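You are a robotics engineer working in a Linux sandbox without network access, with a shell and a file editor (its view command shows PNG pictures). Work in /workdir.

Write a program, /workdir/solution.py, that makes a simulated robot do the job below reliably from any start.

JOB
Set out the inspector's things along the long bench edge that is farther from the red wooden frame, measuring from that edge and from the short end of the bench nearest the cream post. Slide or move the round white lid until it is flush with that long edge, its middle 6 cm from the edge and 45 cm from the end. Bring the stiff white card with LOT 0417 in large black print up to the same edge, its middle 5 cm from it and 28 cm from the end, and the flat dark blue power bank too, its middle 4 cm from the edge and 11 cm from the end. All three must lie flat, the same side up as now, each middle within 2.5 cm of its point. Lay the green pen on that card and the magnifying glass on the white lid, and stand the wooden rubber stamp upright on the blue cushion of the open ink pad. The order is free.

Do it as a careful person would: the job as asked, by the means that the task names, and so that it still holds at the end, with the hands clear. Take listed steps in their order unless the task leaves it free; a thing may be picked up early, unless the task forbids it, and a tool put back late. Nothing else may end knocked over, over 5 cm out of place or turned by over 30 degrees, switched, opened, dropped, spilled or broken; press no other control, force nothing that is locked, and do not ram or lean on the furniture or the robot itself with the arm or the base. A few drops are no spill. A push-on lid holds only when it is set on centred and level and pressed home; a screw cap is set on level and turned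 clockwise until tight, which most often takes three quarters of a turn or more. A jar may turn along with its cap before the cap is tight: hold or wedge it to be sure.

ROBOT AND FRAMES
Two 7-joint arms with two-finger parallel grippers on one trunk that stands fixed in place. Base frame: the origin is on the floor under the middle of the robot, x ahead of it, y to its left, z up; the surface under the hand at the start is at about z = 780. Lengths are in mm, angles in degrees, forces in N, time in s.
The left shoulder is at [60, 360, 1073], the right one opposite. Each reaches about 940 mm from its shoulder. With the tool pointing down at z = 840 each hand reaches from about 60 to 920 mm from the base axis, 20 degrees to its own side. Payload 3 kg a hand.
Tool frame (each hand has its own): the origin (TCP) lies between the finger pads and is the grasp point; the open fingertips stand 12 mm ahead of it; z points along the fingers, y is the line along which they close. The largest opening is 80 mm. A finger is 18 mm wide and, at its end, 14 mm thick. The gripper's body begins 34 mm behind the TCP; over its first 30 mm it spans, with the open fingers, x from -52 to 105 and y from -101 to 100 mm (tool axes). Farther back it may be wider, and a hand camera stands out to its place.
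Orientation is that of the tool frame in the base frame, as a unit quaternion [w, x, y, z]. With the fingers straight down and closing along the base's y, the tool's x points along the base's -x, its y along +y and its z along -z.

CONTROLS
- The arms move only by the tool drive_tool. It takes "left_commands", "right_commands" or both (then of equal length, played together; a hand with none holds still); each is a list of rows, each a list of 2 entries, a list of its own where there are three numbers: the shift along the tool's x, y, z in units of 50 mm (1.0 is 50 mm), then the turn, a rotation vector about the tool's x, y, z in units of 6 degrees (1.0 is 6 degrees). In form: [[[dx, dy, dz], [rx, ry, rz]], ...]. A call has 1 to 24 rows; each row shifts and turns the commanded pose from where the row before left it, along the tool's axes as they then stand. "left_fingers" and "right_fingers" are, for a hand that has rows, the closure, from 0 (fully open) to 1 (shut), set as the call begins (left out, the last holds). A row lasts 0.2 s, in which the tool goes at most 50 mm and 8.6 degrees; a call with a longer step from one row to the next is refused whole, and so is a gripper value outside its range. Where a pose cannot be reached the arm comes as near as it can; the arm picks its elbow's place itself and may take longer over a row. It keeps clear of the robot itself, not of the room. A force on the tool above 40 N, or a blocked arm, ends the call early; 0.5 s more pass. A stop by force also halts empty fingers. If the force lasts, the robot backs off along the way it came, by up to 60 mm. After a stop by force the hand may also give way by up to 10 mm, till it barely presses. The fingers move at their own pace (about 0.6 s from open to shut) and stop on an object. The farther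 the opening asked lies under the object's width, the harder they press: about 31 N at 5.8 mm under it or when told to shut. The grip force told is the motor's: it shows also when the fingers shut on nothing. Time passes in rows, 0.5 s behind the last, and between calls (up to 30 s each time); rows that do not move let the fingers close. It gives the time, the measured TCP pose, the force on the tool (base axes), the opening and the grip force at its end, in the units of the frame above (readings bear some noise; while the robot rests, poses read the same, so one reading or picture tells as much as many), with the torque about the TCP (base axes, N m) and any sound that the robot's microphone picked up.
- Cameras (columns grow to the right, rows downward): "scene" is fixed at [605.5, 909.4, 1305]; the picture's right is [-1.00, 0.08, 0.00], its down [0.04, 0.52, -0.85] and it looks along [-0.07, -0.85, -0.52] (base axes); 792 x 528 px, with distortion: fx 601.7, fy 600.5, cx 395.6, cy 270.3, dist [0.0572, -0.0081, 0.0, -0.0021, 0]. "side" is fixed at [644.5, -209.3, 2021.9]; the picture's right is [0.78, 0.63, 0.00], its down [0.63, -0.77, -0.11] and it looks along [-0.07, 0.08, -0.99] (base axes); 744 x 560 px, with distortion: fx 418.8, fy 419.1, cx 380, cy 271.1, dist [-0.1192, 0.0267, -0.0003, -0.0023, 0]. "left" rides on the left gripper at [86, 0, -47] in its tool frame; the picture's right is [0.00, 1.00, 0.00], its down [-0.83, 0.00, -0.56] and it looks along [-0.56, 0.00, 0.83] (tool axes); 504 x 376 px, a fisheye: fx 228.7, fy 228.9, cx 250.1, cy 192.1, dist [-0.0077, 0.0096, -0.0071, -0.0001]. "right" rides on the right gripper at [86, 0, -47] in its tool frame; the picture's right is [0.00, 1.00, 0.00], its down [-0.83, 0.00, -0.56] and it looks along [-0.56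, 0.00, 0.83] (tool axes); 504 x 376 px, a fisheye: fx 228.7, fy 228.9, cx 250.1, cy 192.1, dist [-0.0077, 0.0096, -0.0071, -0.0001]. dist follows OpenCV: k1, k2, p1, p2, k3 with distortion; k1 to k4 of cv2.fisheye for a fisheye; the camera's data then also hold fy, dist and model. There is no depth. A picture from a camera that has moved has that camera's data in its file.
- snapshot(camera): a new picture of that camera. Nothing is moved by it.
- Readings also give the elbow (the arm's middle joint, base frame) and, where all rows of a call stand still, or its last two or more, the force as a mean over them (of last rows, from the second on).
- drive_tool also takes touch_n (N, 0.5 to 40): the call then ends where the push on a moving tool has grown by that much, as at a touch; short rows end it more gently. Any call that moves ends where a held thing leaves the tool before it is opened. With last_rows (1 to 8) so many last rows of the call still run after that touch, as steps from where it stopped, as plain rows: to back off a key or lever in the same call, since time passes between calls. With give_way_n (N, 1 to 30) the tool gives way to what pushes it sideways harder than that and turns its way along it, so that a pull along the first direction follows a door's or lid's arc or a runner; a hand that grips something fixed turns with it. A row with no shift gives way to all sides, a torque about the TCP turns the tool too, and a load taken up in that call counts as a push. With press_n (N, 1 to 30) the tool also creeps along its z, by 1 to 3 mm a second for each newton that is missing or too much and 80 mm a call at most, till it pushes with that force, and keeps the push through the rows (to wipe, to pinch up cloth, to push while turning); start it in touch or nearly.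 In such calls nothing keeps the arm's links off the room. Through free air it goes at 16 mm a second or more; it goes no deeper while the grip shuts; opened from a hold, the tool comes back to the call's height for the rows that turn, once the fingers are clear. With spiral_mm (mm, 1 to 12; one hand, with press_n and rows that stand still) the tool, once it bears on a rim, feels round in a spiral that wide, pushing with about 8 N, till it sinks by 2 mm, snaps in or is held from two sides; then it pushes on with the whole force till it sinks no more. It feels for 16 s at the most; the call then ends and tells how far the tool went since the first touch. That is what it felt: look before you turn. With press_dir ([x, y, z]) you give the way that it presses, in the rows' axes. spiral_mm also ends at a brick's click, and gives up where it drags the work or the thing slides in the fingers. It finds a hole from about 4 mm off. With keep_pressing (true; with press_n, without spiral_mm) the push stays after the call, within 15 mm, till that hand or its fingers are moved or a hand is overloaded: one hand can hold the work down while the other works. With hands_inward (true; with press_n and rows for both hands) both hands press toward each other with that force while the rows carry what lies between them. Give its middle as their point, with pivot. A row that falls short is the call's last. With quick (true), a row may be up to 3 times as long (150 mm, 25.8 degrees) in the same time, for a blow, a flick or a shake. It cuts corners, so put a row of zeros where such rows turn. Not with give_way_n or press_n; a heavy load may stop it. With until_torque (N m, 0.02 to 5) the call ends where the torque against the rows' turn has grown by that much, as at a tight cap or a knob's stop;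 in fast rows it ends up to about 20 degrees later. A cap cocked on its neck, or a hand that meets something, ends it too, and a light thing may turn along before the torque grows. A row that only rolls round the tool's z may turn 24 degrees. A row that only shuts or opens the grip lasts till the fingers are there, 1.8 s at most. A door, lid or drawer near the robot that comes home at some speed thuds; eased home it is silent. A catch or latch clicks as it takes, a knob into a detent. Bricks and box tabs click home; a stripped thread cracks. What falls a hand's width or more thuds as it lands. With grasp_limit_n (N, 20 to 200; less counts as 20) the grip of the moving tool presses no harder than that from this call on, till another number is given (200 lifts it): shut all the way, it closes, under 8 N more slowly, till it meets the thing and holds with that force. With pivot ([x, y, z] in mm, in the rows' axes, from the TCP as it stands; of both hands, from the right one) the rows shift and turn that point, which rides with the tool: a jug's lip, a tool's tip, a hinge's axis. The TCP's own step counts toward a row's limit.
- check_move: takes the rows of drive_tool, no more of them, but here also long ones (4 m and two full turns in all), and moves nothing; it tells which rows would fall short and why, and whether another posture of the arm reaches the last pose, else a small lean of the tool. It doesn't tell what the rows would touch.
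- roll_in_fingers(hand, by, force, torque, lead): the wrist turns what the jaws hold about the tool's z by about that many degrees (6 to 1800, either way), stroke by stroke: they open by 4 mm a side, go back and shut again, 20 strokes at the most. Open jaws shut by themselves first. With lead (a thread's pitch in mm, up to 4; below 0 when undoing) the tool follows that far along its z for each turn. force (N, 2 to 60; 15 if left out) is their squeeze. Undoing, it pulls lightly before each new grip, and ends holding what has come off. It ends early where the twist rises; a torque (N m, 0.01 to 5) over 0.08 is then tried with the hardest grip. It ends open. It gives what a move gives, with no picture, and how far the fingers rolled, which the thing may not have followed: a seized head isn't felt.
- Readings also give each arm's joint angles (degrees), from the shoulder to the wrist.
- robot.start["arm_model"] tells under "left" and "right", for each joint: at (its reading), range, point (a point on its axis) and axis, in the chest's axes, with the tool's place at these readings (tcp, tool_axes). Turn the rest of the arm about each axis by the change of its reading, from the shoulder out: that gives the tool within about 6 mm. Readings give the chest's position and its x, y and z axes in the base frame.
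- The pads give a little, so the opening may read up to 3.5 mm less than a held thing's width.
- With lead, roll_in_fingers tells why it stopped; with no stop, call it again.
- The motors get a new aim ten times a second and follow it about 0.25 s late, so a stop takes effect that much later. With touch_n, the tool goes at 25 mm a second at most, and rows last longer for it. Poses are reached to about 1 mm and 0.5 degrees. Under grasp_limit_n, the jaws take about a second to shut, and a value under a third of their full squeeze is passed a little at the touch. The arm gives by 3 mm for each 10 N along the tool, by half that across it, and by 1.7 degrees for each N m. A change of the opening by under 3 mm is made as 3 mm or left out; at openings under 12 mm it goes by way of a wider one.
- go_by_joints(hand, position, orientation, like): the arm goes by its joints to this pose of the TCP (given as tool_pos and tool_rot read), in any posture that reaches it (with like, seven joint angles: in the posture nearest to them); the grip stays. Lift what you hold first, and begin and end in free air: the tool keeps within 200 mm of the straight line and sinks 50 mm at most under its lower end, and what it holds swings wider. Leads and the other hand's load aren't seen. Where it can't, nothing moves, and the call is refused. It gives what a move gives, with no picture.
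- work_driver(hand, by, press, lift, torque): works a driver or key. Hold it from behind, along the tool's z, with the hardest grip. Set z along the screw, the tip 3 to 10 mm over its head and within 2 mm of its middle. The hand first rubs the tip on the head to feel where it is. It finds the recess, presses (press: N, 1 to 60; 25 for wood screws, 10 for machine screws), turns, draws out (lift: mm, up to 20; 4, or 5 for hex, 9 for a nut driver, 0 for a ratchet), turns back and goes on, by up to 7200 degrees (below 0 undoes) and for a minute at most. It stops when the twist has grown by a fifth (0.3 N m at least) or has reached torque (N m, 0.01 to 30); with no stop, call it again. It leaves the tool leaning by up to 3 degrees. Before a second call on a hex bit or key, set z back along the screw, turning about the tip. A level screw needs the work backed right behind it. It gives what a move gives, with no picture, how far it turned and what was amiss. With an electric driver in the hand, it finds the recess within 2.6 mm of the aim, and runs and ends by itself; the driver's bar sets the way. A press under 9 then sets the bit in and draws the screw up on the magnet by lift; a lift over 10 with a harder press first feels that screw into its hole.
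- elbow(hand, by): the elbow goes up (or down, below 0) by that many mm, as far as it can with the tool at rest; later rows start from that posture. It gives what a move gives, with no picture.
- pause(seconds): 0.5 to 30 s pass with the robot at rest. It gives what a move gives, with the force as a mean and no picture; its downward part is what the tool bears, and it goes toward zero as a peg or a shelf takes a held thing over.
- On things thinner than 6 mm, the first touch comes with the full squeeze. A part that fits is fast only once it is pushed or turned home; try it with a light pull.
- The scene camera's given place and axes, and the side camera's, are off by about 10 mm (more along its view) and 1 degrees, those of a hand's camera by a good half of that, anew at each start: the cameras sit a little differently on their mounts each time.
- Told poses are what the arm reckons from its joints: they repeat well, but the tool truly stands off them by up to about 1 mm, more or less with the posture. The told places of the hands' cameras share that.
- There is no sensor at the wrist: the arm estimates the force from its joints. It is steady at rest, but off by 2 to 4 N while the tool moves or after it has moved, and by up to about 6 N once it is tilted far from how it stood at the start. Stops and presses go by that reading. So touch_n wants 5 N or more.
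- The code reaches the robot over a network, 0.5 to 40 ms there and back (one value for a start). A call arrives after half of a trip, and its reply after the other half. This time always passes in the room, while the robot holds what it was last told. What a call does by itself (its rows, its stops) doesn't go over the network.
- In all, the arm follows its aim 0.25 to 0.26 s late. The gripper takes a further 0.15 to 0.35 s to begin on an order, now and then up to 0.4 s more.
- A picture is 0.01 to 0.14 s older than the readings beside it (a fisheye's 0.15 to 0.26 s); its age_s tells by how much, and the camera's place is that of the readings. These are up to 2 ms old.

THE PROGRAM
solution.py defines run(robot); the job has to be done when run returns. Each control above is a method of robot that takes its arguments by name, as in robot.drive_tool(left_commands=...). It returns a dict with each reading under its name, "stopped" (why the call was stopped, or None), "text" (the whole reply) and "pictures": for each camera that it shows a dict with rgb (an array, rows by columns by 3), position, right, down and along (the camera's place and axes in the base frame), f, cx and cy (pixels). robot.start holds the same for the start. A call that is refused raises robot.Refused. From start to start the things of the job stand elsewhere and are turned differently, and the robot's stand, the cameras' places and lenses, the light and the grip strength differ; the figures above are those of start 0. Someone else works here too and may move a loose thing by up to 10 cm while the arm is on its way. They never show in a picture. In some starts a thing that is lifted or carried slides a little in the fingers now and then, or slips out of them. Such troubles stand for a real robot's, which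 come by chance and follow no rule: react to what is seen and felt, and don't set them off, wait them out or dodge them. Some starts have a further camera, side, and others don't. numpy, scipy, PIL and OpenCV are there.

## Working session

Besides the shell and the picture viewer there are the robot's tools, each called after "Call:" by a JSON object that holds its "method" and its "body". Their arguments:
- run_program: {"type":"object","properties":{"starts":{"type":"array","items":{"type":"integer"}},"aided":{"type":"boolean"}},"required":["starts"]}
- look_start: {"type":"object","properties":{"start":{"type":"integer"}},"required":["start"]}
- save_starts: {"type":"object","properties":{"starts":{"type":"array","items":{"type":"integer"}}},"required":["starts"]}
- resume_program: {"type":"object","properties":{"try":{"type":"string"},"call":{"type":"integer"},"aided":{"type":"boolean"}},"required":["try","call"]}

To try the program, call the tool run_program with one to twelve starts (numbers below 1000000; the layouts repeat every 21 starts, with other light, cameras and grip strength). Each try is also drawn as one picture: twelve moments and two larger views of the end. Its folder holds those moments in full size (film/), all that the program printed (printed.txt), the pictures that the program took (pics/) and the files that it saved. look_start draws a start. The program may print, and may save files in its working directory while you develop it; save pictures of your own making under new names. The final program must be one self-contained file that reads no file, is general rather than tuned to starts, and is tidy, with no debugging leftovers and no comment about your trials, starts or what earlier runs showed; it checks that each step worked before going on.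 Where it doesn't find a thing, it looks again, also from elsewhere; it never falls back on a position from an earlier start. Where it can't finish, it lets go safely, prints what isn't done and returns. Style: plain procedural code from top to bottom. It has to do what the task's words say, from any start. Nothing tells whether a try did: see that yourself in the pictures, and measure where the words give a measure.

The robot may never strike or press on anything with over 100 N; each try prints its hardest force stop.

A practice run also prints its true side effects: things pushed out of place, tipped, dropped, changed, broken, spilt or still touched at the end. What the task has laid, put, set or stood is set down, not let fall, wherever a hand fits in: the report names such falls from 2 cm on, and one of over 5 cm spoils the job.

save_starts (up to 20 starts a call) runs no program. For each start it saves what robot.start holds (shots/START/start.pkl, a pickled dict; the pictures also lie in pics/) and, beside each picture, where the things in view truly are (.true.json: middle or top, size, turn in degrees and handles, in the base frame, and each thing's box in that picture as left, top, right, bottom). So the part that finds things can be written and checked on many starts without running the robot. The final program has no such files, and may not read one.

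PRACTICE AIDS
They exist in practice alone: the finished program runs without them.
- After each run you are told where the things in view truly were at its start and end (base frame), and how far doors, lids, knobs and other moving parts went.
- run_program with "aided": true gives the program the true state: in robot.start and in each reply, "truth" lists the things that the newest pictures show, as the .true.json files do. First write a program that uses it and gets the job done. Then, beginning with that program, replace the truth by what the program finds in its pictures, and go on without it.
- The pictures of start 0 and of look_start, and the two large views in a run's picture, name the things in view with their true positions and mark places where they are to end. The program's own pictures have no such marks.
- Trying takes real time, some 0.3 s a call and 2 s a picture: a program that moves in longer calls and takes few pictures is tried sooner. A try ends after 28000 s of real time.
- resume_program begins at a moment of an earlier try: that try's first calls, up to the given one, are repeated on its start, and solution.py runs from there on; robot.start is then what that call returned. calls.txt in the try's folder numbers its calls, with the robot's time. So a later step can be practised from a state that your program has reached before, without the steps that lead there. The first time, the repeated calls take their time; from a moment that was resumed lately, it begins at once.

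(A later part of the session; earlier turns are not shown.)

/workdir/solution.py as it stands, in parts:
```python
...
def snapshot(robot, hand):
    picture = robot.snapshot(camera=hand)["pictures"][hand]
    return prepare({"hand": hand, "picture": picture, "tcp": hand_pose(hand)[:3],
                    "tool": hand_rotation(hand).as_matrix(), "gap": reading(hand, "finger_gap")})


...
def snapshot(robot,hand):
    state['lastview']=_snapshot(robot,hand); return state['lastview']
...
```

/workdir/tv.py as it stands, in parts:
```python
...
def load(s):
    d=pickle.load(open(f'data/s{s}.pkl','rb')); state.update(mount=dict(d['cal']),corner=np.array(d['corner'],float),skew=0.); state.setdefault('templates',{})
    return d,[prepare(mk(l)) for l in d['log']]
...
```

View /workdir/runs/025_start95/film.png

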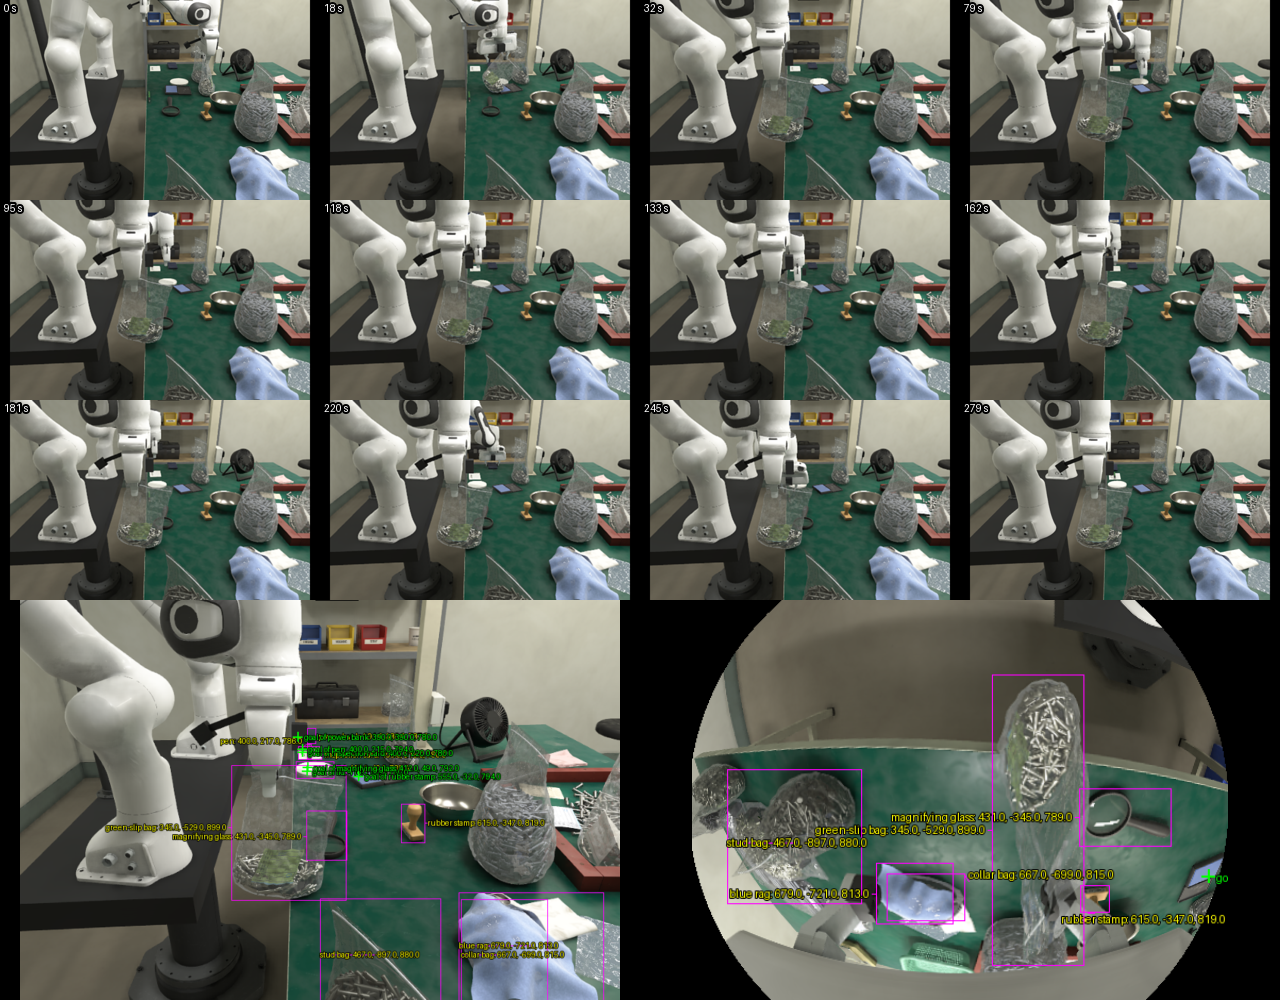

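```bash
cd /workdir && head -8 runs/025_start95/calls.txt | cut -c1-250; ls runs/025_start95/film; python3 - <<'E'
import cv2,numpy as np,json
d='runs/025_start95/pics/'
ims=[cv2.imread(d+f) for f in('000_scene.png','000_right.png','000_side.png','005_right.png')]
ims=[cv2.resize(i,(700,500)) for i in ims]
cv2.imwrite('m.png',np.vstack([np.hstack(ims[:2]),np.hstack(ims[2:])]))
print(open(d+'000_right.json').read()[:400])
E
ls shots | wc -l; ls shots | tr '\n' ' '
```

```text
1 1.8 s drive_tool
2 1.8 s snapshot
3 5.2 s drive_tool
4 5.2 s snapshot
5 7.2 s drive_tool
6 10.5 s drive_tool
7 11.6 s drive_tool
8 11.6 s snapshot
00_0s.png
01_18s.png
02_32s.png
03_79s.png
04_95s.png
05_118s.png
06_133s.png
07_162s.png
08_181s.png
09_220s.png
10_245s.png
11_279s.png
{"position": [558.6, -124.2, 1035.1], "right": [0.0006, 1.0, -0.0004], "down": [0.8275, -0.0003, 0.5614], "along": [0.5614, -0.0005, -0.8275], "f": 228.7, "cx": 250.1, "cy": 192.1, "fy": 228.9, "dist": [-0.0077, 0.0096, -0.0071, -0.0001], "model": "fisheye", "age_s": 0.175}
40
0 1 10 11 12 13 14 15 16 17 18 19 2 20 21 22 23 24 25 26 27 28 29 3 30 31 32 33 34 35 36 37 38 39 4 5 6 7 8 9 
```

View /workdir/m.png

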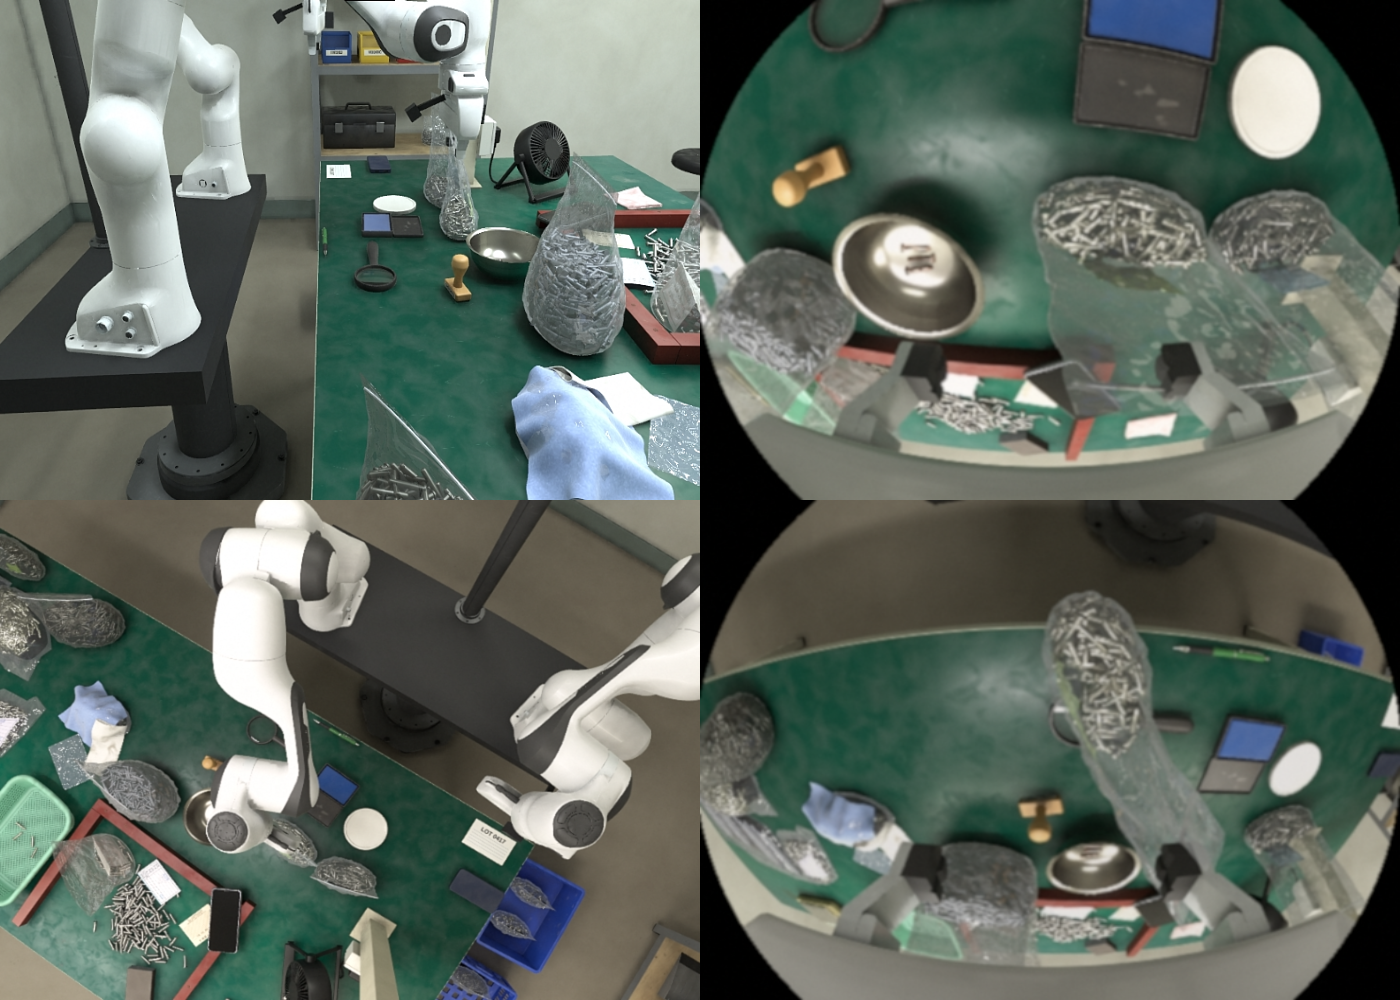

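```bash
cd /workdir && python3 - <<'E'
import glob,json,re,numpy as np,pickle
C={0:(550,500),2:(550,500),15:(550,500),19:(550,500),1:(300,500),3:(400,450),4:(450,500),5:(350,450),10:(350,450),6:(400,500),16:(400,500),20:(400,500),8:(400,550),12:(400,550)}
P={}
for d in glob.glob('runs/*_start*')+glob.glob('shots/*'):
    s=int(re.findall(r'(\d+)$',d)[0])
    try:
        P[s]=[np.array(json.load(open(f'{d}/pics/000_{h}.json'))['position'])+[86,0,-47] for h in('left','right')]
    except Exception as e: pass
for s in sorted(P,key=lambda s:(s%21,s)):
    c=C.get(s%21,(350,500)); l,r=P[s]
    f=lambda p:(round(p[0]-c[0]),round(c[1]-p[1]),round(p[2]-780))
    if max(f(l)[0],f(r)[0])>215: print(s%21,s,'L',f(l),'R',f(r))
print(len(P))
E
```

```text
1 1 L (183, 191, 212) R (327, 693, 263)
1 22 L (254, 173, 219) R (227, 684, 241)
1 43 L (212, 159, 281) R (241, 640, 271)
1 64 L (269, 126, 217) R (230, 709, 278)
1 85 L (246, 253, 228) R (168, 626, 207)
3 45 L (224, 235, 236) R (229, 675, 240)
3 66 L (252, 210, 206) R (128, 734, 302)
5 5 L (259, 138, 245) R (237, 696, 222)
5 26 L (198, 114, 206) R (291, 705, 293)
7 7 L (176, 255, 236) R (246, 607, 228)
7 28 L (147, 213, 251) R (231, 612, 250)
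7 49 L (-2, 191, 354) R (320, 616, 248)
7 70 L (232, 112, 250) R (262, 634, 275)
8 8 L (59, 286, 248) R (219, 671, 286)
8 50 L (105, 155, 231) R (257, 696, 222)
9 9 L (139, 254, 260) R (286, 683, 296)
9 51 L (134, 230, 224) R (267, 696, 237)
10 94 L (234, 112, 291) R (176, 640, 212)
11 11 L (203, 82, 256) R (244, 622, 201)
11 53 L (232, 170, 261) R (276, 644, 217)
11 74 L (164, 189, 305) R (268, 636, 279)
11 95 L (-2, 189, 354) R (295, 624, 208)
13 13 L (250, 194, 257) R (152, 698, 211)
13 55 L (221, 257, 225) R (141, 665, 272)
13 76 L (287, 229, 295) R (152, 667, 277)
13 97 L (276, 207, 284) R (149, 697, 223)
14 56 L (105, 260, 263) R (278, 731, 299)
14 77 L (152, 168, 214) R (233, 662, 307)
14 98 L (184, 254, 258) R (305, 676, 238)
16 16 L (213, 165, 296) R (238, 639, 244)
16 79 L (145, 258, 296) R (216, 635, 225)
17 17 L (203, 162, 287) R (300, 681, 287)
17 59 L (203, 135, 295) R (236, 608, 304)
17 101 L (173, 246, 303) R (273, 696, 249)
18 39 L (146, 248, 208) R (291, 704, 285)
18 60 L (254, 171, 235) R (234, 622, 301)
18 102 L (183, 98, 217) R (297, 634, 294)
20 41 L (135, 208, 217) R (263, 673, 288)
20 62 L (117, 205, 305) R (227, 629, 220)
98
```

```bash
cd /workdir && cat > /tmp/exp_head.py <<'E'
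import numpy as np
np.set_printoptions(suppress=True,precision=1)
def show(r,tag):
    b=[t for t in r.get('truth',[]) if 'green' in t['name'] and 'bag' in t['name']]
    print(tag,r['time'],r['right_tool_pos'],r['right_force'],r['right_moment'],r['right_finger_gap'],r['right_grip_force'],(r['stopped'] or '')[:30],[(t.get('centre'),t.get('tilt')) for t in b])
def mv(robot,d,n,**k):
    # base shift -> tool (x->-x, z->-z)
    r=robot.drive_tool(right_commands=[[[-d[0]/50/n,d[1]/50/n,-d[2]/50/n],[0,0,0]]]*n+[[[0,0,0],[0,0,0]]]*2,**k); show(r,f'mv{d}'); return r
E
cat /tmp/exp_head.py - > solution.py <<'E'
def run(robot):
    show(robot.start,'start')
    show(robot.pause(seconds=1),'pause')
    robot.snapshot(camera='right')
    for i in range(6): mv(robot,(0,0,10),3)
    robot.snapshot(camera='right')
    for i in range(3): mv(robot,(0,0,-20),3)
    mv(robot,(0,0,0),3,right_fingers=1)
    robot.snapshot(camera='right')
    for i in range(6): mv(robot,(0,0,10),3)
    robot.snapshot(camera='right')
E
```

```text
(no output)
```

Call:
{"method": "run_program", "body": {"starts": [95,98], "aided": true}}

```text
start 95: the program ran to its end; ended at 26 s after 21 calls; force stops 0; side effects: done bag was pushed out of place; done bag is still touched; picture: runs/026_start95/film.png
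truly, at the start (base frame, mm): lid middle [550.0, 90.0, 785.0], turned 90.0 degrees; bare bench strip top [480.0, -120.0, 780.0], turned 90.0 degrees; inspection card middle [408.0, 389.0, 780.0], turned 90.0 degrees; power bank middle [540.0, 429.0, 787.0], turned 90.0 degrees; pen middle [363.0, -121.0, 785.0], turned -89.0 degrees; magnifying glass middle [466.0, -241.0, 789.0], turned -92.0 degrees; rubber stamp middle [615.0, -347.0, 819.0], turned -81.0 degrees; ink pad top [490.0, -42.0, 794.0], turned -94.0 degrees; green-slip bag middle [673.0, -52.0, 892.0]; steel bowl middle [730.0, -260.0, 809.0], turned 90.0 degrees; rejected pin middle [716.0, -260.0, 788.0], turned 84.0 degrees; rejected pin middle [730.0, -258.0, 788.0], turned -85.0 degrees; ink pad middle [526.0, -45.0, 788.0], turned -94.0 degrees; rejected pin middle [744.0, -263.0, 788.0], turned 98.0 degrees; blue-slip bag middle [685.0, 111.0, 910.0], turned 90.0 degrees; black phone middle [951.0, -84.0, 811.0], turned 29.0 degrees
truly, at the end (base frame, mm): lid middle [550.0, 90.0, 785.0], turned 90.0 degrees; bare bench strip top [480.0, -120.0, 780.0], turned 90.0 degrees; inspection card middle [408.0, 389.0, 780.0], turned 90.0 degrees; power bank middle [540.0, 429.0, 787.0], turned 90.0 degrees; pen middle [363.0, -121.0, 785.0], turned -89.0 degrees; magnifying glass middle [466.0, -241.0, 789.0], turned -92.0 degrees; rubber stamp middle [615.0, -347.0, 819.0], turned -81.0 degrees; ink pad top [472.0, -36.0, 794.0], turned -93.0 degrees; green-slip bag middle [650.0, -125.0, 937.0]; steel bowl middle [730.0, -260.0, 809.0], turned 90.0 degrees; blue-slip bag middle [685.0, 111.0, 910.0], turned 90.0 degrees; rejected pin middle [716.0, -260.0, 788.0], turned 84.0 degrees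; rejected pin middle [730.0, -258.0, 788.0], turned -85.0 degrees; rejected pin middle [744.0, -263.0, 788.0], turned 98.0 degrees; ink pad middle [508.0, -37.0, 788.0], turned -93.0 degrees; black phone middle [951.0, -84.0, 811.0], turned 29.0 degrees
start 0.0 [643.6, -123.6, 987.4] [0.0, 0.0, 0.0] [0.0, 0.0, 0.0] 80.0 0.0  [([673.0, -52.0, 892.0], None)]
pause 1.6 [643.6, -123.6, 987.4] [0.0, 0.0, -0.1] [0.0, 0.0, 0.01] 80.0 0.1  [([673.0, -53.0, 892.0], None)]
mv(0, 0, 10) 3.1 [643.5, -125.1, 992.5] [-1.6, 1.0, -9.0] [-0.22, -0.36, -0.14] 79.8 0.0  [([664.0, -46.0, 900.0], None)]
mv(0, 0, 10) 4.6 [643.3, -123.5, 1002.2] [-1.2, -0.6, -9.3] [-0.41, 0.12, -0.25] 80.0 0.1  [([670.0, -73.0, 905.0], None)]
mv(0, 0, 10) 6.1 [643.3, -123.8, 1013.3] [-1.4, -1.1, -12.9] [-0.59, 0.13, -0.27] 80.0 0.1  [([648.0, -79.0, 912.0], None)]
mv(0, 0, 10) 7.6 [643.5, -123.3, 1022.6] [-4.0, -0.1, -15.1] [-0.76, 0.11, -0.14] 80.0 0.1  [([660.0, -85.0, 924.0], None)]
mv(0, 0, 10) 9.1 [643.3, -123.8, 1032.5] [-2.6, -2.0, -13.4] [-0.58, -0.24, -0.23] 80.0 0.1  [([653.0, -80.0, 930.0], None)]
mv(0, 0, 10) 10.6 [643.9, -123.9, 1043.1] [-1.4, -0.5, -9.4] [-0.36, -0.15, -0.26] 80.0 0.0  [([658.0, -84.0, 939.0], None)]
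mv(0, 0, -20) 12.1 [643.3, -123.9, 1022.2] [-3.1, 0.4, -13.1] [-0.92, -0.16, -0.15] 80.0 0.0  [([660.0, -81.0, 915.0], None)]
mv(0, 0, -20) 13.6 [643.2, -123.3, 1004.1] [-2.8, 1.0, -7.0] [-0.39, -0.11, -0.1] 80.0 0.0  [([658.0, -78.0, 903.0], None)]
mv(0, 0, -20) 15.1 [643.2, -123.2, 987.5] [-3.8, 1.0, 2.7] [0.2, -0.06, -0.29] 80.0 0.1  [([660.0, -76.0, 895.0], None)]
mv(0, 0, 0) 17.2 [643.2, -123.1, 987.3] [-3.2, 1.2, 1.3] [0.08, -0.24, -0.17] 1.9 21.9  [([656.0, -94.0, 895.0], None)]
mv(0, 0, 10) 18.7 [644.0, -123.5, 995.1] [-1.8, 2.2, -4.9] [-0.18, -0.09, -0.2] 1.9 21.6  [([655.0, -97.0, 899.0], None)]
mv(0, 0, 10) 20.2 [643.2, -124.0, 1004.1] [-0.7, 2.6, -9.0] [-0.19, 0.1, -0.12] 1.9 22.3  [([654.0, -97.0, 902.0], None)]
mv(0, 0, 10) 21.7 [643.9, -123.6, 1012.2] [-1.2, 0.5, -12.8] [-0.22, 0.1, -0.26] 1.0 23.7  [([658.0, -118.0, 905.0], None)]
mv(0, 0, 10) 23.2 [643.9, -124.4, 1021.7] [-1.6, -0.1, -13.6] [0.06, 0.06, -0.09] 1.0 22.7  [([648.0, -128.0, 913.0], None)]
mv(0, 0, 10) 24.7 [643.7, -124.1, 1035.5] [-1.7, 0.3, -12.9] [-0.01, 0.09, -0.13] 1.0 22.2  [([649.0, -125.0, 927.0], None)]
mv(0, 0, 10) 26.2 [643.9, -124.1, 1045.1] [-1.7, -1.0, -12.2] [-0.05, 0.13, -0.21] 1.0 21.8  [([650.0, -125.0, 937.0], None)]

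start 98: the program ran to its end; ended at 27 s after 21 calls; force stops 0; side effects: none; picture: runs/026_start98/film.png
truly, at the start (base frame, mm): lid middle [550.0, 90.0, 785.0], turned 90.0 degrees; bare bench strip top [480.0, -120.0, 780.0], turned 90.0 degrees; inspection card middle [432.0, 288.0, 780.0], turned 90.0 degrees; power bank middle [602.0, 365.0, 787.0], turned 90.0 degrees; pen middle [359.0, -223.0, 785.0], turned -90.0 degrees; magnifying glass middle [439.0, -364.0, 789.0], turned -82.0 degrees; rubber stamp middle [578.0, -248.0, 819.0], turned 109.0 degrees; ink pad top [484.0, -93.0, 794.0], turned -117.0 degrees; green-slip bag middle [673.0, -52.0, 892.0]; steel bowl middle [730.0, -260.0, 809.0], turned 90.0 degrees; rejected pin middle [716.0, -260.0, 788.0], turned 84.0 degrees; rejected pin middle [730.0, -258.0, 788.0], turned -85.0 degrees; rejected pin middle [744.0, -263.0, 788.0], turned 98.0 degrees; blue-slip bag middle [685.0, 112.0, 910.0], turned 90.0 degrees; ink pad middle [516.0, -110.0, 788.0], turned -117.0 degrees; large pin bag middle [775.0, -458.0, 910.0], turned 90.0 degrees
truly, at the end (base frame, mm): lid middle [550.0, 90.0, 785.0], turned 90.0 degrees; bare bench strip top [480.0, -120.0, 780.0], turned 90.0 degrees; inspection card middle [432.0, 288.0, 780.0], turned 90.0 degrees; power bank middle [602.0, 365.0, 787.0], turned 90.0 degrees; pen middle [359.0, -223.0, 785.0], turned -90.0 degrees; magnifying glass middle [439.0, -364.0, 789.0], turned -82.0 degrees; rubber stamp middle [578.0, -248.0, 819.0], turned 109.0 degrees; ink pad top [484.0, -93.0, 794.0], turned -117.0 degrees; green-slip bag middle [673.0, -52.0, 892.0]; blue-slip bag middle [685.0, 112.0, 910.0], turned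 90.0 degrees; steel bowl middle [730.0, -260.0, 809.0], turned 90.0 degrees; rejected pin middle [716.0, -260.0, 788.0], turned 84.0 degrees; rejected pin middle [730.0, -258.0, 788.0], turned -85.0 degrees; rejected pin middle [744.0, -263.0, 788.0], turned 98.0 degrees; ink pad middle [516.0, -110.0, 788.0], turned -117.0 degrees; black desk fan plug middle [844.0, 255.0, 915.0], turned 90.0 degrees
start 0.0 [654.4, -175.7, 1017.5] [0.0, 0.0, 0.0] [0.0, 0.0, 0.0] 80.1 0.0  [([673.0, -52.0, 892.0], None)]
pause 1.6 [654.3, -176.0, 1017.6] [0.1, -0.2, 0.2] [0.0, 0.02, 0.1] 80.1 0.0  [([673.0, -52.0, 892.0], None)]
mv(0, 0, 10) 3.1 [654.3, -175.9, 1027.5] [0.4, -0.5, -0.1] [-0.07, -0.03, 0.16] 80.1 0.1  [([673.0, -52.0, 892.0], None)]
mv(0, 0, 10) 4.6 [654.5, -175.7, 1037.5] [0.4, -0.4, -0.7] [0.06, -0.01, 0.06] 80.1 0.0  [([673.0, -52.0, 892.0], None)]
mv(0, 0, 10) 6.1 [654.3, -176.0, 1047.3] [-0.4, -0.9, -1.6] [-0.09, 0.05, 0.02] 80.1 0.1  [([673.0, -52.0, 892.0], None)]
mv(0, 0, 10) 7.7 [654.2, -176.1, 1057.2] [0.1, -0.9, -0.5] [-0.01, 0.09, 0.05] 80.1 0.0  [([673.0, -52.0, 892.0], None)]
mv(0, 0, 10) 9.2 [654.5, -176.1, 1066.9] [-0.7, -1.6, 0.7] [0.28, -0.17, 0.09] 80.1 0.0  [([673.0, -52.0, 892.0], None)]
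mv(0, 0, 10) 10.7 [654.6, -176.1, 1077.1] [-0.8, 0.1, -1.1] [-0.11, 0.03, -0.04] 80.1 0.1  [([673.0, -52.0, 892.0], None)]
mv(0, 0, -20) 12.2 [654.2, -176.1, 1057.4] [-0.4, -1.2, 0.8] [-0.18, 0.01, 0.1] 80.1 0.1  [([673.0, -52.0, 892.0], None)]
mv(0, 0, -20) 13.7 [654.2, -176.1, 1037.1] [0.0, -0.3, 0.7] [0.05, -0.13, 0.18] 80.1 0.1  [([673.0, -52.0, 892.0], None)]
mv(0, 0, -20) 15.3 [654.0, -176.0, 1016.5] [0.1, -1.0, 1.1] [-0.16, 0.0, 0.09] 80.1 0.1  [([673.0, -52.0, 892.0], None)]
mv(0, 0, 0) 17.4 [654.0, -176.1, 1016.6] [0.2, -1.1, 1.1] [-0.15, 0.02, 0.09] 0.0 26.7  [([673.0, -52.0, 892.0], None)]
mv(0, 0, 10) 18.9 [653.9, -176.0, 1027.0] [0.0, -0.9, -0.5] [0.0, 0.15, 0.0] 0.0 27.0  [([673.0, -52.0, 892.0], None)]
mv(0, 0, 10) 20.4 [654.0, -176.3, 1036.6] [-0.2, -0.8, 0.2] [0.05, -0.08, -0.2] 0.0 26.7  [([673.0, -52.0, 892.0], None)]
mv(0, 0, 10) 21.9 [654.9, -176.2, 1046.4] [-0.3, -1.7, -0.3] [0.07, 0.08, 0.1] 0.0 26.7  [([673.0, -52.0, 892.0], None)]
mv(0, 0, 10) 23.5 [654.3, -176.4, 1056.3] [0.1, 0.1, -0.5] [-0.19, -0.15, 0.08] 0.0 27.2  [([673.0, -52.0, 892.0], None)]
mv(0, 0, 10) 25.0 [654.5, -176.4, 1066.3] [-0.6, -0.1, 0.0] [-0.13, -0.19, -0.13] 0.0 26.6  [([673.0, -52.0, 892.0], None)]
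mv(0, 0, 10) 26.5 [654.3, -175.5, 1076.3] [0.5, -0.7, -0.1] [0.1, 0.22, -0.06] 0.0 26.8  [([673.0, -52.0, 892.0], None)]
```

```bash
cd /workdir && ls runs/026_start95/pics runs/026_start95/film | tr '\n' ' '; python3 - <<'E'
import cv2,numpy as np,json,glob
d='runs/026_start95/'
fs=sorted(glob.glob(d+'pics/*right.png'))[1:]
a=[cv2.resize(cv2.imread(f)[170:376,230:480],(400,330),interpolation=cv2.INTER_CUBIC) for f in fs]
fs=sorted(glob.glob(d+'film/*.png'))
print(cv2.imread(fs[0]).shape)
b=[]
for i in (0,4,7,11):
    im=cv2.imread(fs[i]); h,w=im.shape[:2]
    b.append(cv2.resize(im[int(.12*h):int(.52*h),int(.52*w):int(.78*w)],(400,420),interpolation=cv2.INTER_CUBIC))
cv2.imwrite('m.png',np.vstack([np.hstack(a),np.hstack(b)]))
E
python3 - <<'E'
import glob,json
for s in range(0,40):
    t=json.load(open(f'/workdir/shots/{s}/pics/000_right.true.json'))
    t=t if isinstance(t,list) else t.get('things',t)
    print(s,[(x['centre'],x.get('yaw')) for x in t if 'green-slip' in x['name']],end='; ')
E
```

```text
runs/026_start95/film: 00_0s.png 01_0s.png 02_6s.png 03_6s.png 04_12s.png 05_12s.png 06_17s.png 07_17s.png 08_23s.png 09_23s.png 10_26s.png 11_26s.png  runs/026_start95/pics: 000_left.json 000_left.png 000_right.json 000_right.png 000_scene.json 000_scene.png 000_side.json 000_side.png 002_right.json 002_right.png 010_right.json 010_right.png 017_right.json 017_right.png 025_right.json 025_right.png (400, 640, 3)
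0 [([885.0, -53.0, 895.0], 90.0)]; 1 [([635.0, -52.0, 895.0], 90.0)]; 2 [([885.0, -52.0, 895.0], 90.0)]; 3 [([735.0, -102.0, 895.0], 90.0)]; 4 [([785.0, -52.0, 895.0], 90.0)]; 5 [([685.0, -103.0, 895.0], 90.0)]; 6 [([735.0, -53.0, 895.0], 90.0)]; 7 [([685.0, -53.0, 895.0], 90.0)]; 8 [([735.0, -2.0, 895.0], 90.0)]; 9 [([685.0, -52.0, 895.0], 90.0)]; 10 [([685.0, -103.0, 895.0], 90.0)]; 11 [([685.0, -52.0, 895.0], 90.0)]; 12 [([735.0, -3.0, 895.0], 90.0)]; 13 [([685.0, -52.0, 895.0], 90.0)]; 14 [([685.0, -52.0, 895.0], 90.0)]; 15 [([885.0, -52.0, 895.0], 90.0)]; 16 [([735.0, -52.0, 895.0], 90.0)]; 17 [([685.0, -52.0, 895.0], 90.0)]; 18 [([685.0, -53.0, 895.0], 90.0)]; 19 [([885.0, -52.0, 895.0], 90.0)]; 20 [([735.0, -52.0, 895.0], 90.0)]; 21 [([885.0, -53.0, 895.0], 90.0)]; 22 [([635.0, -52.0, 895.0], 90.0)]; 23 [([885.0, -52.0, 895.0], 90.0)]; 24 [([735.0, -103.0, 895.0], 90.0)]; 25 [([785.0, -52.0, 895.0], 90.0)]; 26 [([685.0, -103.0, 895.0], 90.0)]; 27 [([735.0, -53.0, 895.0], 90.0)]; 28 [([685.0, -52.0, 895.0], 90.0)]; 29 [([735.0, -3.0, 895.0], 90.0)]; 30 [([685.0, -52.0, 895.0], 90.0)]; 31 [([685.0, -103.0, 895.0], 90.0)]; 32 [([685.0, -52.0, 895.0], 90.0)]; 33 [([735.0, -2.0, 895.0], 90.0)]; 34 [([685.0, -52.0, 895.0], 90.0)]; 35 [([685.0, -52.0, 895.0], 90.0)]; 36 [([885.0, -53.0, 895.0], 90.0)]; 37 [([735.0, -52.0, 895.0], 90.0)]; 38 [([685.0, -52.0, 895.0], 90.0)]; 39 [([685.0, -52.0, 895.0], 90.0)]; 
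```

View /workdir/m.png

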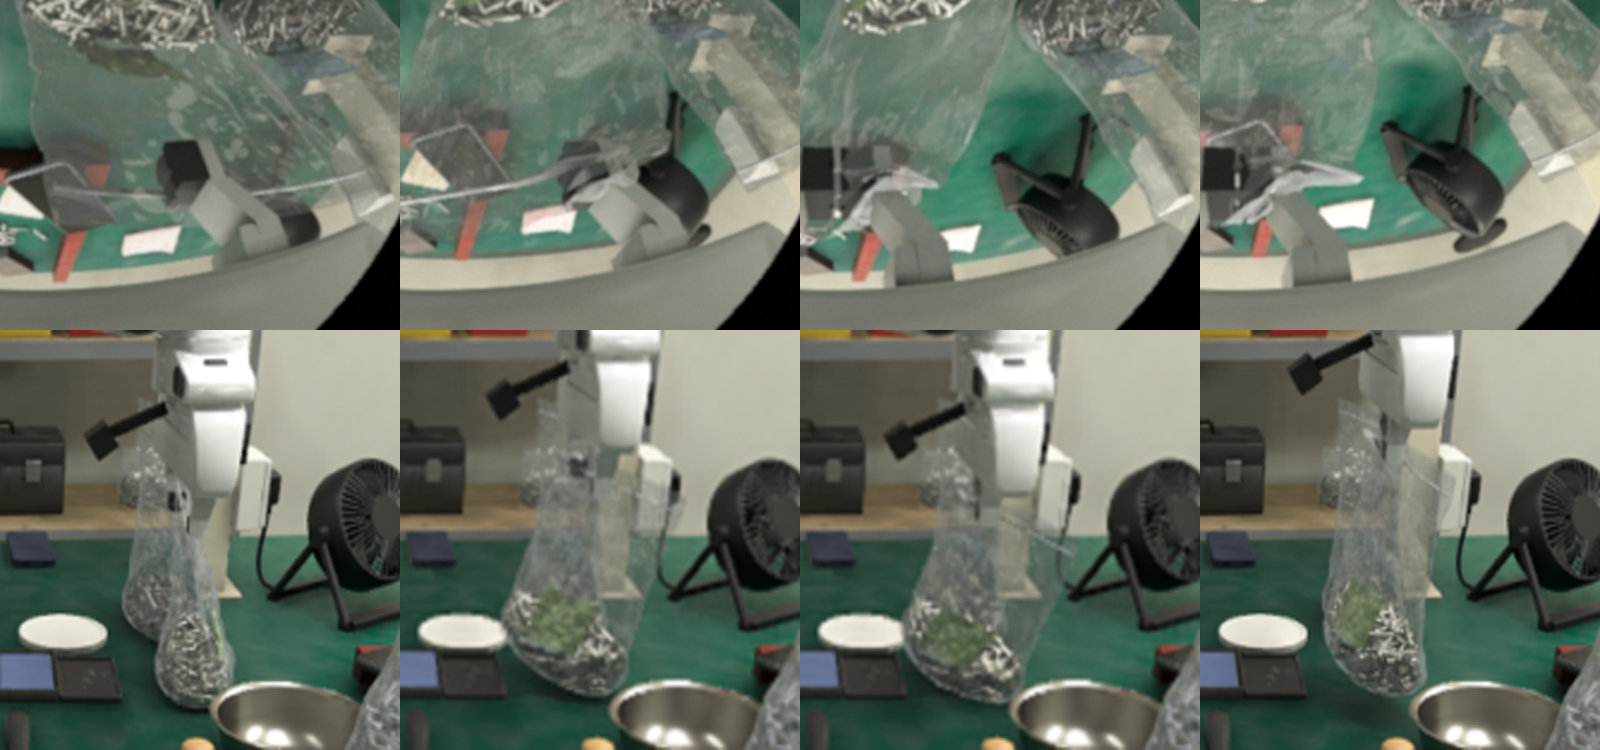

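```bash
cd /workdir && grep -h "CLUTTER.*bag" runs/0{1,2}[0-9]_start*/dev.txt 2>/dev/null | wc -l; grep -l "CLUTTER.*bag" runs/*/dev.txt; grep -h "CLUTTER.*bag" runs/024_start85/dev.txt | head -5
cat /tmp/exp_head.py - > solution.py <<'E'
def run(robot):
    show(robot.start,'start')
    for i in range(5): mv(robot,(-12,0,0),3)
    robot.snapshot(camera='right')
    for i in range(5): mv(robot,(12,0,0),3)
    for i in range(5): mv(robot,(0,-12,0),3)
    robot.snapshot(camera='right')
    for i in range(3): mv(robot,(0,0,15),3)
    robot.snapshot(camera='right')
E
```

```text
23
runs/024_start85/dev.txt
runs/025_start95/dev.txt
      CLUTTER green-slip bag [635. -53. 895.  90.] -> [627. -53. 893.   0.]
      CLUTTER green-slip bag [627. -53. 893.   0.] -> [623. -53. 892.   0.]
      CLUTTER green-slip bag [623. -53. 892.   0.] -> [630. -53. 893.   0.]
      CLUTTER green-slip bag [630. -53. 893.   0.] -> [636. -54. 893.   0.]
```

Call:
{"method": "run_program", "body": {"starts": [95], "aided": true}}

```text
start 95: the program ran to its end; ended at 27 s after 21 calls; force stops 0; side effects: none; picture: runs/027_start95/film.png
truly, at the start (base frame, mm): lid middle [550.0, 90.0, 785.0], turned 90.0 degrees; bare bench strip top [480.0, -120.0, 780.0], turned 90.0 degrees; inspection card middle [408.0, 389.0, 780.0], turned 90.0 degrees; power bank middle [540.0, 429.0, 787.0], turned 90.0 degrees; pen middle [363.0, -121.0, 785.0], turned -89.0 degrees; magnifying glass middle [466.0, -241.0, 789.0], turned -92.0 degrees; rubber stamp middle [615.0, -347.0, 819.0], turned -81.0 degrees; ink pad top [490.0, -42.0, 794.0], turned -94.0 degrees; green-slip bag middle [673.0, -52.0, 892.0]; steel bowl middle [730.0, -260.0, 809.0], turned 90.0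 degrees; rejected pin middle [716.0, -260.0, 788.0], turned 84.0 degrees; rejected pin middle [730.0, -258.0, 788.0], turned -85.0 degrees; ink pad middle [526.0, -45.0, 788.0], turned -94.0 degrees; rejected pin middle [744.0, -263.0, 788.0], turned 98.0 degrees; blue-slip bag middle [685.0, 111.0, 910.0], turned 90.0 degrees; black phone middle [951.0, -84.0, 811.0], turned 29.0 degrees
truly, at the end (base frame, mm): lid middle [550.0, 90.0, 785.0], turned 90.0 degrees; bare bench strip top [480.0, -120.0, 780.0], turned 90.0 degrees; inspection card middle [408.0, 389.0, 780.0], turned 90.0 degrees; power bank middle [540.0, 429.0, 787.0], turned 90.0 degrees; pen middle [363.0, -121.0, 785.0], turned -89.0 degrees; magnifying glass middle [466.0, -241.0, 789.0], turned -92.0 degrees; rubber stamp middle [615.0, -347.0, 819.0], turned -81.0 degrees; ink pad top [490.0, -42.0, 794.0], turned -94.0 degrees; green-slip bag middle [672.0, -54.0, 892.0]; steel bowl middle [730.0, -260.0, 809.0], turned 90.0 degrees; rejected pin middle [716.0, -260.0, 788.0], turned 84.0 degrees; rejected pin middle [730.0, -258.0, 788.0], turned -85.0 degrees; rejected pin middle [744.0, -263.0, 788.0], turned 98.0 degrees; ink pad middle [526.0, -45.0, 788.0], turned -94.0 degrees; large pin bag middle [774.0, -459.0, 910.0], turned 90.0 degrees; blue-slip bag middle [685.0, 111.0, 910.0], turned 90.0 degrees
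start 0.0 [643.6, -123.6, 987.4] [0.0, 0.0, 0.0] [0.0, 0.0, 0.0] 80.0 0.0  [([673.0, -52.0, 892.0], None)]
mv(-12, 0, 0) 1.5 [631.5, -124.1, 987.3] [-1.4, -1.2, 0.5] [0.15, -0.11, -0.2] 80.0 0.0  [([673.0, -53.0, 892.0], None)]
mv(-12, 0, 0) 3.0 [619.8, -123.8, 987.9] [0.1, 0.3, -0.5] [0.22, 0.05, -0.07] 80.0 0.1  [([672.0, -53.0, 892.0], None)]
mv(-12, 0, 0) 4.5 [607.2, -123.5, 987.8] [-1.1, 0.0, 0.9] [0.12, 0.2, -0.18] 80.0 0.1  [([672.0, -53.0, 892.0], None)]
mv(-12, 0, 0) 6.0 [595.5, -123.7, 987.0] [1.2, -0.6, 1.1] [0.06, 0.19, -0.11] 80.0 0.0  [([672.0, -53.0, 892.0], None)]
mv(-12, 0, 0) 7.5 [583.3, -124.0, 987.6] [-1.0, -0.7, 1.3] [0.18, -0.07, -0.24] 80.0 0.1  [([672.0, -53.0, 892.0], None)]
mv(12, 0, 0) 9.1 [595.2, -123.8, 987.6] [-3.2, -0.5, 0.1] [-0.01, -0.26, -0.09] 80.0 0.1  [([672.0, -53.0, 892.0], None)]
mv(12, 0, 0) 10.6 [607.5, -124.2, 987.7] [-3.9, -0.5, -0.7] [-0.02, -0.3, -0.09] 80.0 0.0  [([672.0, -53.0, 892.0], None)]
mv(12, 0, 0) 12.1 [619.8, -123.8, 987.6] [-3.3, -0.2, 0.9] [0.06, -0.23, -0.23] 80.0 0.1  [([672.0, -53.0, 892.0], None)]
mv(12, 0, 0) 13.6 [631.1, -123.4, 987.7] [-2.3, 0.3, -0.6] [0.01, -0.26, -0.18] 80.0 0.1  [([673.0, -53.0, 892.0], None)]
mv(12, 0, 0) 15.1 [643.3, -124.0, 987.6] [-3.3, -0.6, 0.7] [-0.03, -0.18, -0.17] 80.0 0.0  [([676.0, -53.0, 893.0], None)]
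mv(0, -12, 0) 16.6 [644.2, -135.6, 987.0] [-2.3, 0.5, 0.0] [0.02, -0.02, -0.06] 80.0 0.2  [([676.0, -55.0, 893.0], None)]
mv(0, -12, 0) 18.1 [644.1, -147.8, 987.3] [-1.6, 3.6, -2.1] [-0.37, -0.03, -0.13] 80.0 0.0  [([676.0, -59.0, 893.0], None)]
mv(0, -12, 0) 19.6 [643.0, -159.9, 987.5] [-1.1, 2.8, -0.3] [-0.19, 0.23, -0.16] 80.0 0.1  [([676.0, -57.0, 893.0], None)]
mv(0, -12, 0) 21.1 [643.6, -171.5, 987.1] [0.2, 4.4, -0.8] [-0.17, 0.17, -0.18] 80.0 0.0  [([676.0, -62.0, 893.0], None)]
mv(0, -12, 0) 22.6 [643.8, -183.9, 988.1] [-0.9, 0.8, -0.9] [0.01, 0.01, -0.16] 80.0 0.0  [([672.0, -53.0, 892.0], None)]
mv(0, 0, 15) 24.1 [643.7, -183.9, 1002.4] [-1.4, -0.1, -2.5] [0.02, 0.0, -0.28] 80.0 0.0  [([672.0, -54.0, 892.0], None)]
mv(0, 0, 15) 25.6 [643.2, -183.9, 1017.9] [-2.5, -0.6, -0.5] [0.26, -0.19, -0.21] 80.0 0.1  [([672.0, -54.0, 892.0], None)]
mv(0, 0, 15) 27.1 [643.2, -184.1, 1032.8] [-0.2, -0.3, -2.0] [0.08, 0.03, -0.05] 80.0 0.1  [([672.0, -54.0, 892.0], None)]
```

```bash
cd /workdir && cat /tmp/exp_head.py - > solution.py <<'E'
def run(robot):
    show(robot.start,'start')
    for i in range(4): mv(robot,(-12,-30,0),3)
    robot.snapshot(camera='right')
    for i in range(2): mv(robot,(0,0,45),3)
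    robot.snapshot(camera='right')
E
```

```text
(no output)
```

Call:
{"method": "run_program", "body": {"starts": [95,49], "aided": true}}

```text
start 95: the program ran to its end; ended at 9 s after 8 calls; force stops 0; side effects: none; picture: runs/028_start95/film.png
truly, at the start (base frame, mm): lid middle [550.0, 90.0, 785.0], turned 90.0 degrees; bare bench strip top [480.0, -120.0, 780.0], turned 90.0 degrees; inspection card middle [408.0, 389.0, 780.0], turned 90.0 degrees; power bank middle [540.0, 429.0, 787.0], turned 90.0 degrees; pen middle [363.0, -121.0, 785.0], turned -89.0 degrees; magnifying glass middle [466.0, -241.0, 789.0], turned -92.0 degrees; rubber stamp middle [615.0, -347.0, 819.0], turned -81.0 degrees; ink pad top [490.0, -42.0, 794.0], turned -94.0 degrees; green-slip bag middle [673.0, -52.0, 892.0]; steel bowl middle [730.0, -260.0, 809.0], turned 90.0 degrees; rejected pin middle [716.0, -260.0, 788.0], turned 84.0 degrees; rejected pin middle [730.0, -258.0, 788.0], turned -85.0 degrees; ink pad middle [526.0, -45.0, 788.0], turned -94.0 degrees; rejected pin middle [744.0, -263.0, 788.0], turned 98.0 degrees; blue-slip bag middle [685.0, 111.0, 910.0], turned 90.0 degrees; black phone middle [951.0, -84.0, 811.0], turned 29.0 degrees
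truly, at the end (base frame, mm): lid middle [550.0, 90.0, 785.0], turned 90.0 degrees; bare bench strip top [480.0, -120.0, 780.0], turned 90.0 degrees; inspection card middle [408.0, 389.0, 780.0], turned 90.0 degrees; power bank middle [540.0, 429.0, 787.0], turned 90.0 degrees; pen middle [363.0, -121.0, 785.0], turned -89.0 degrees; magnifying glass middle [466.0, -241.0, 789.0], turned -92.0 degrees; rubber stamp middle [615.0, -347.0, 819.0], turned -81.0 degrees; ink pad top [490.0, -42.0, 794.0], turned -94.0 degrees; green-slip bag middle [672.0, -53.0, 892.0]; steel bowl middle [730.0, -260.0, 809.0], turned 90.0 degrees; rejected pin middle [716.0, -260.0, 788.0], turned 84.0 degrees; rejected pin middle [730.0, -258.0, 788.0], turned -85.0 degrees; rejected pin middle [744.0, -263.0, 788.0], turned 98.0 degrees; large pin bag middle [774.0, -459.0, 910.0], turned 90.0 degrees; ink pad middle [526.0, -45.0, 788.0], turned -94.0 degrees; blue-slip bag middle [685.0, 111.0, 910.0], turned 90.0 degrees
start 0.0 [643.6, -123.6, 987.4] [0.0, 0.0, 0.0] [0.0, 0.0, 0.0] 80.0 0.0  [([673.0, -52.0, 892.0], None)]
mv(-12, -30, 0) 1.5 [631.3, -153.6, 987.4] [-2.1, -0.1, 0.9] [0.03, -0.01, -0.32] 80.0 0.0  [([673.0, -53.0, 892.0], None)]
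mv(-12, -30, 0) 3.0 [619.2, -183.6, 987.5] [-1.2, 1.8, 0.0] [0.1, -0.05, -0.11] 80.0 0.1  [([672.0, -53.0, 892.0], None)]
mv(-12, -30, 0) 4.5 [607.2, -213.7, 987.7] [-1.0, 0.9, 0.5] [-0.05, 0.17, -0.28] 80.0 0.1  [([672.0, -53.0, 892.0], None)]
mv(-12, -30, 0) 6.0 [596.2, -244.0, 987.4] [0.9, 1.0, 1.1] [-0.16, 0.24, -0.2] 80.0 0.0  [([672.0, -53.0, 892.0], None)]
mv(0, 0, 45) 7.5 [595.7, -244.0, 1032.6] [-1.7, -0.8, 1.4] [0.04, -0.12, -0.35] 80.0 0.1  [([672.0, -53.0, 892.0], None)]
mv(0, 0, 45) 9.1 [595.5, -243.9, 1077.4] [-1.3, -1.5, -0.6] [0.25, -0.18, -0.41] 80.0 0.1  [([672.0, -53.0, 892.0], None)]

start 49: the program ran to its end; ended at 9 s after 8 calls; force stops 0; side effects: none; picture: runs/028_start49/film.png
truly, at the start (base frame, mm): lid middle [550.0, 90.0, 785.0], turned 90.0 degrees; bare bench strip top [480.0, -120.0, 780.0], turned 90.0 degrees; inspection card middle [427.0, 337.0, 780.0], turned 90.0 degrees; power bank middle [574.0, 307.0, 787.0], turned 90.0 degrees; pen middle [402.0, -103.0, 785.0], turned -139.0 degrees; magnifying glass middle [435.0, -369.0, 789.0], turned -124.0 degrees; rubber stamp middle [565.0, -235.0, 819.0], turned -79.0 degrees; ink pad top [537.0, -21.0, 794.0], turned 177.0 degrees; green-slip bag middle [685.0, -53.0, 895.0], turned 90.0 degrees; steel bowl middle [730.0, -260.0, 809.0], turned 90.0 degrees; blue-slip bag middle [685.0, 111.0, 910.0], turned 90.0 degrees; rejected pin middle [716.0, -260.0, 788.0], turned 84.0 degrees; rejected pin middle [730.0, -258.0, 788.0], turned -85.0 degrees; ink pad middle [535.0, -57.0, 788.0], turned 177.0 degrees; rejected pin middle [744.0, -263.0, 788.0], turned 98.0 degrees; black phone middle [951.0, -84.0, 811.0], turned 29.0 degrees
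truly, at the end (base frame, mm): lid middle [550.0, 90.0, 785.0], turned 90.0 degrees; bare bench strip top [480.0, -120.0, 780.0], turned 90.0 degrees; inspection card middle [427.0, 337.0, 780.0], turned 90.0 degrees; power bank middle [574.0, 307.0, 787.0], turned 90.0 degrees; pen middle [402.0, -103.0, 785.0], turned -139.0 degrees; magnifying glass middle [435.0, -369.0, 789.0], turned -124.0 degrees; rubber stamp middle [565.0, -235.0, 819.0], turned -79.0 degrees; ink pad top [537.0, -21.0, 794.0], turned 177.0 degrees; green-slip bag middle [685.0, -53.0, 895.0], turned 90.0 degrees; steel bowl middle [730.0, -260.0, 809.0], turned 90.0 degrees; rejected pin middle [716.0, -260.0, 788.0], turned 84.0 degrees; rejected pin middle [730.0, -258.0, 788.0], turned -85.0 degrees; rejected pin middle [744.0, -263.0, 788.0], turned 98.0 degrees; large pin bag middle [774.0, -459.0, 910.0], turned 90.0 degrees; ink pad middle [535.0, -57.0, 788.0], turned 177.0 degrees; blue-slip bag middle [685.0, 111.0, 910.0], turned 90.0 degrees
start 0.0 [670.1, -114.9, 1027.2] [0.0, 0.0, 0.0] [0.0, 0.0, 0.0] 80.1 0.1  [([685.0, -53.0, 895.0], 0)]
mv(-12, -30, 0) 1.6 [657.9, -145.0, 1027.1] [0.5, 0.7, 0.3] [-0.06, 0.12, 0.11] 80.1 0.1  [([685.0, -53.0, 895.0], 0)]
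mv(-12, -30, 0) 3.1 [646.6, -175.0, 1027.3] [-1.5, -0.5, -0.2] [0.06, -0.01, -0.03] 80.1 0.0  [([685.0, -53.0, 895.0], 0)]
mv(-12, -30, 0) 4.6 [634.2, -205.3, 1027.1] [-1.3, -0.5, -0.7] [0.12, -0.07, -0.05] 80.1 0.1  [([685.0, -53.0, 895.0], 0)]
mv(-12, -30, 0) 6.1 [621.9, -235.0, 1027.3] [-2.5, -1.1, 0.4] [0.11, -0.15, -0.03] 80.1 0.1  [([685.0, -53.0, 895.0], 0)]
mv(0, 0, 45) 7.7 [622.4, -235.0, 1072.2] [-2.5, -0.3, -0.4] [0.05, -0.26, -0.05] 80.1 0.0  [([685.0, -53.0, 895.0], 0)]
mv(0, 0, 45) 9.2 [621.8, -235.1, 1117.1] [0.3, -1.5, -1.2] [0.18, 0.0, -0.01] 80.1 0.0  [([685.0, -53.0, 895.0], 0)]
```

```bash
cd /workdir && cat runs/025_start95/printed.txt | tail -30 | cut -c1-200; tail -3 runs/025_start95/calls.txt; cat > solution.py <<'E'
def run(robot):
    print({k:v for k,v in robot.start.items() if k.startswith(('right','left'))})
E
```

```text
  File "<frozen runpy>", line 88, in _run_code
  File "solution.py", line 1224, in run
    try: _run(px)
         ~~~~^^^^
  File "solution.py", line 1160, in run
    withdraw(robot)
    ~~~~~~~~^^^^^^^
  File "solution.py", line 1144, in withdraw
    park(robot, hand)
    ~~~~^^^^^^^^^^^^^
  File "solution.py", line 961, in park
    travel(robot, hand, PARKED[hand])
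    ~~~~~~^^^^^^^^^^^^^^^^^^^^^^^^^^^
  File "solution.py", line 954, in travel
    drive(robot, hand, route[1:], rest=2, **options)
    ~~~~~^^^^^^^^^^^^^^^^^^^^^^^^^^^^^^^^^^^^^^^^^^^
  File "solution.py", line 925, in drive
    state["readings"] = robot.drive_tool(**{f"{hand}_commands": rows[first:first + 24]}, **options)
                        ~~~~~~~~~~~~~~~~^^^^^^^^^^^^^^^^^^^^^^^^^^^^^^^^^^^^^^^^^^^^^^^^^^^^^^^^^^^
  File "solution.py", line 1175, in f
    s.n+=1; r=getattr(s.r,k)(**a)
              ~~~~~~~~~~~~~~^^^^^
           ~~~~~~~~~~~~^^
Refused: row 1 steps farther than a row can; nothing moved
129 272.9 s drive_tool
130 272.9 s snapshot
131 278.9 s drive_tool
```

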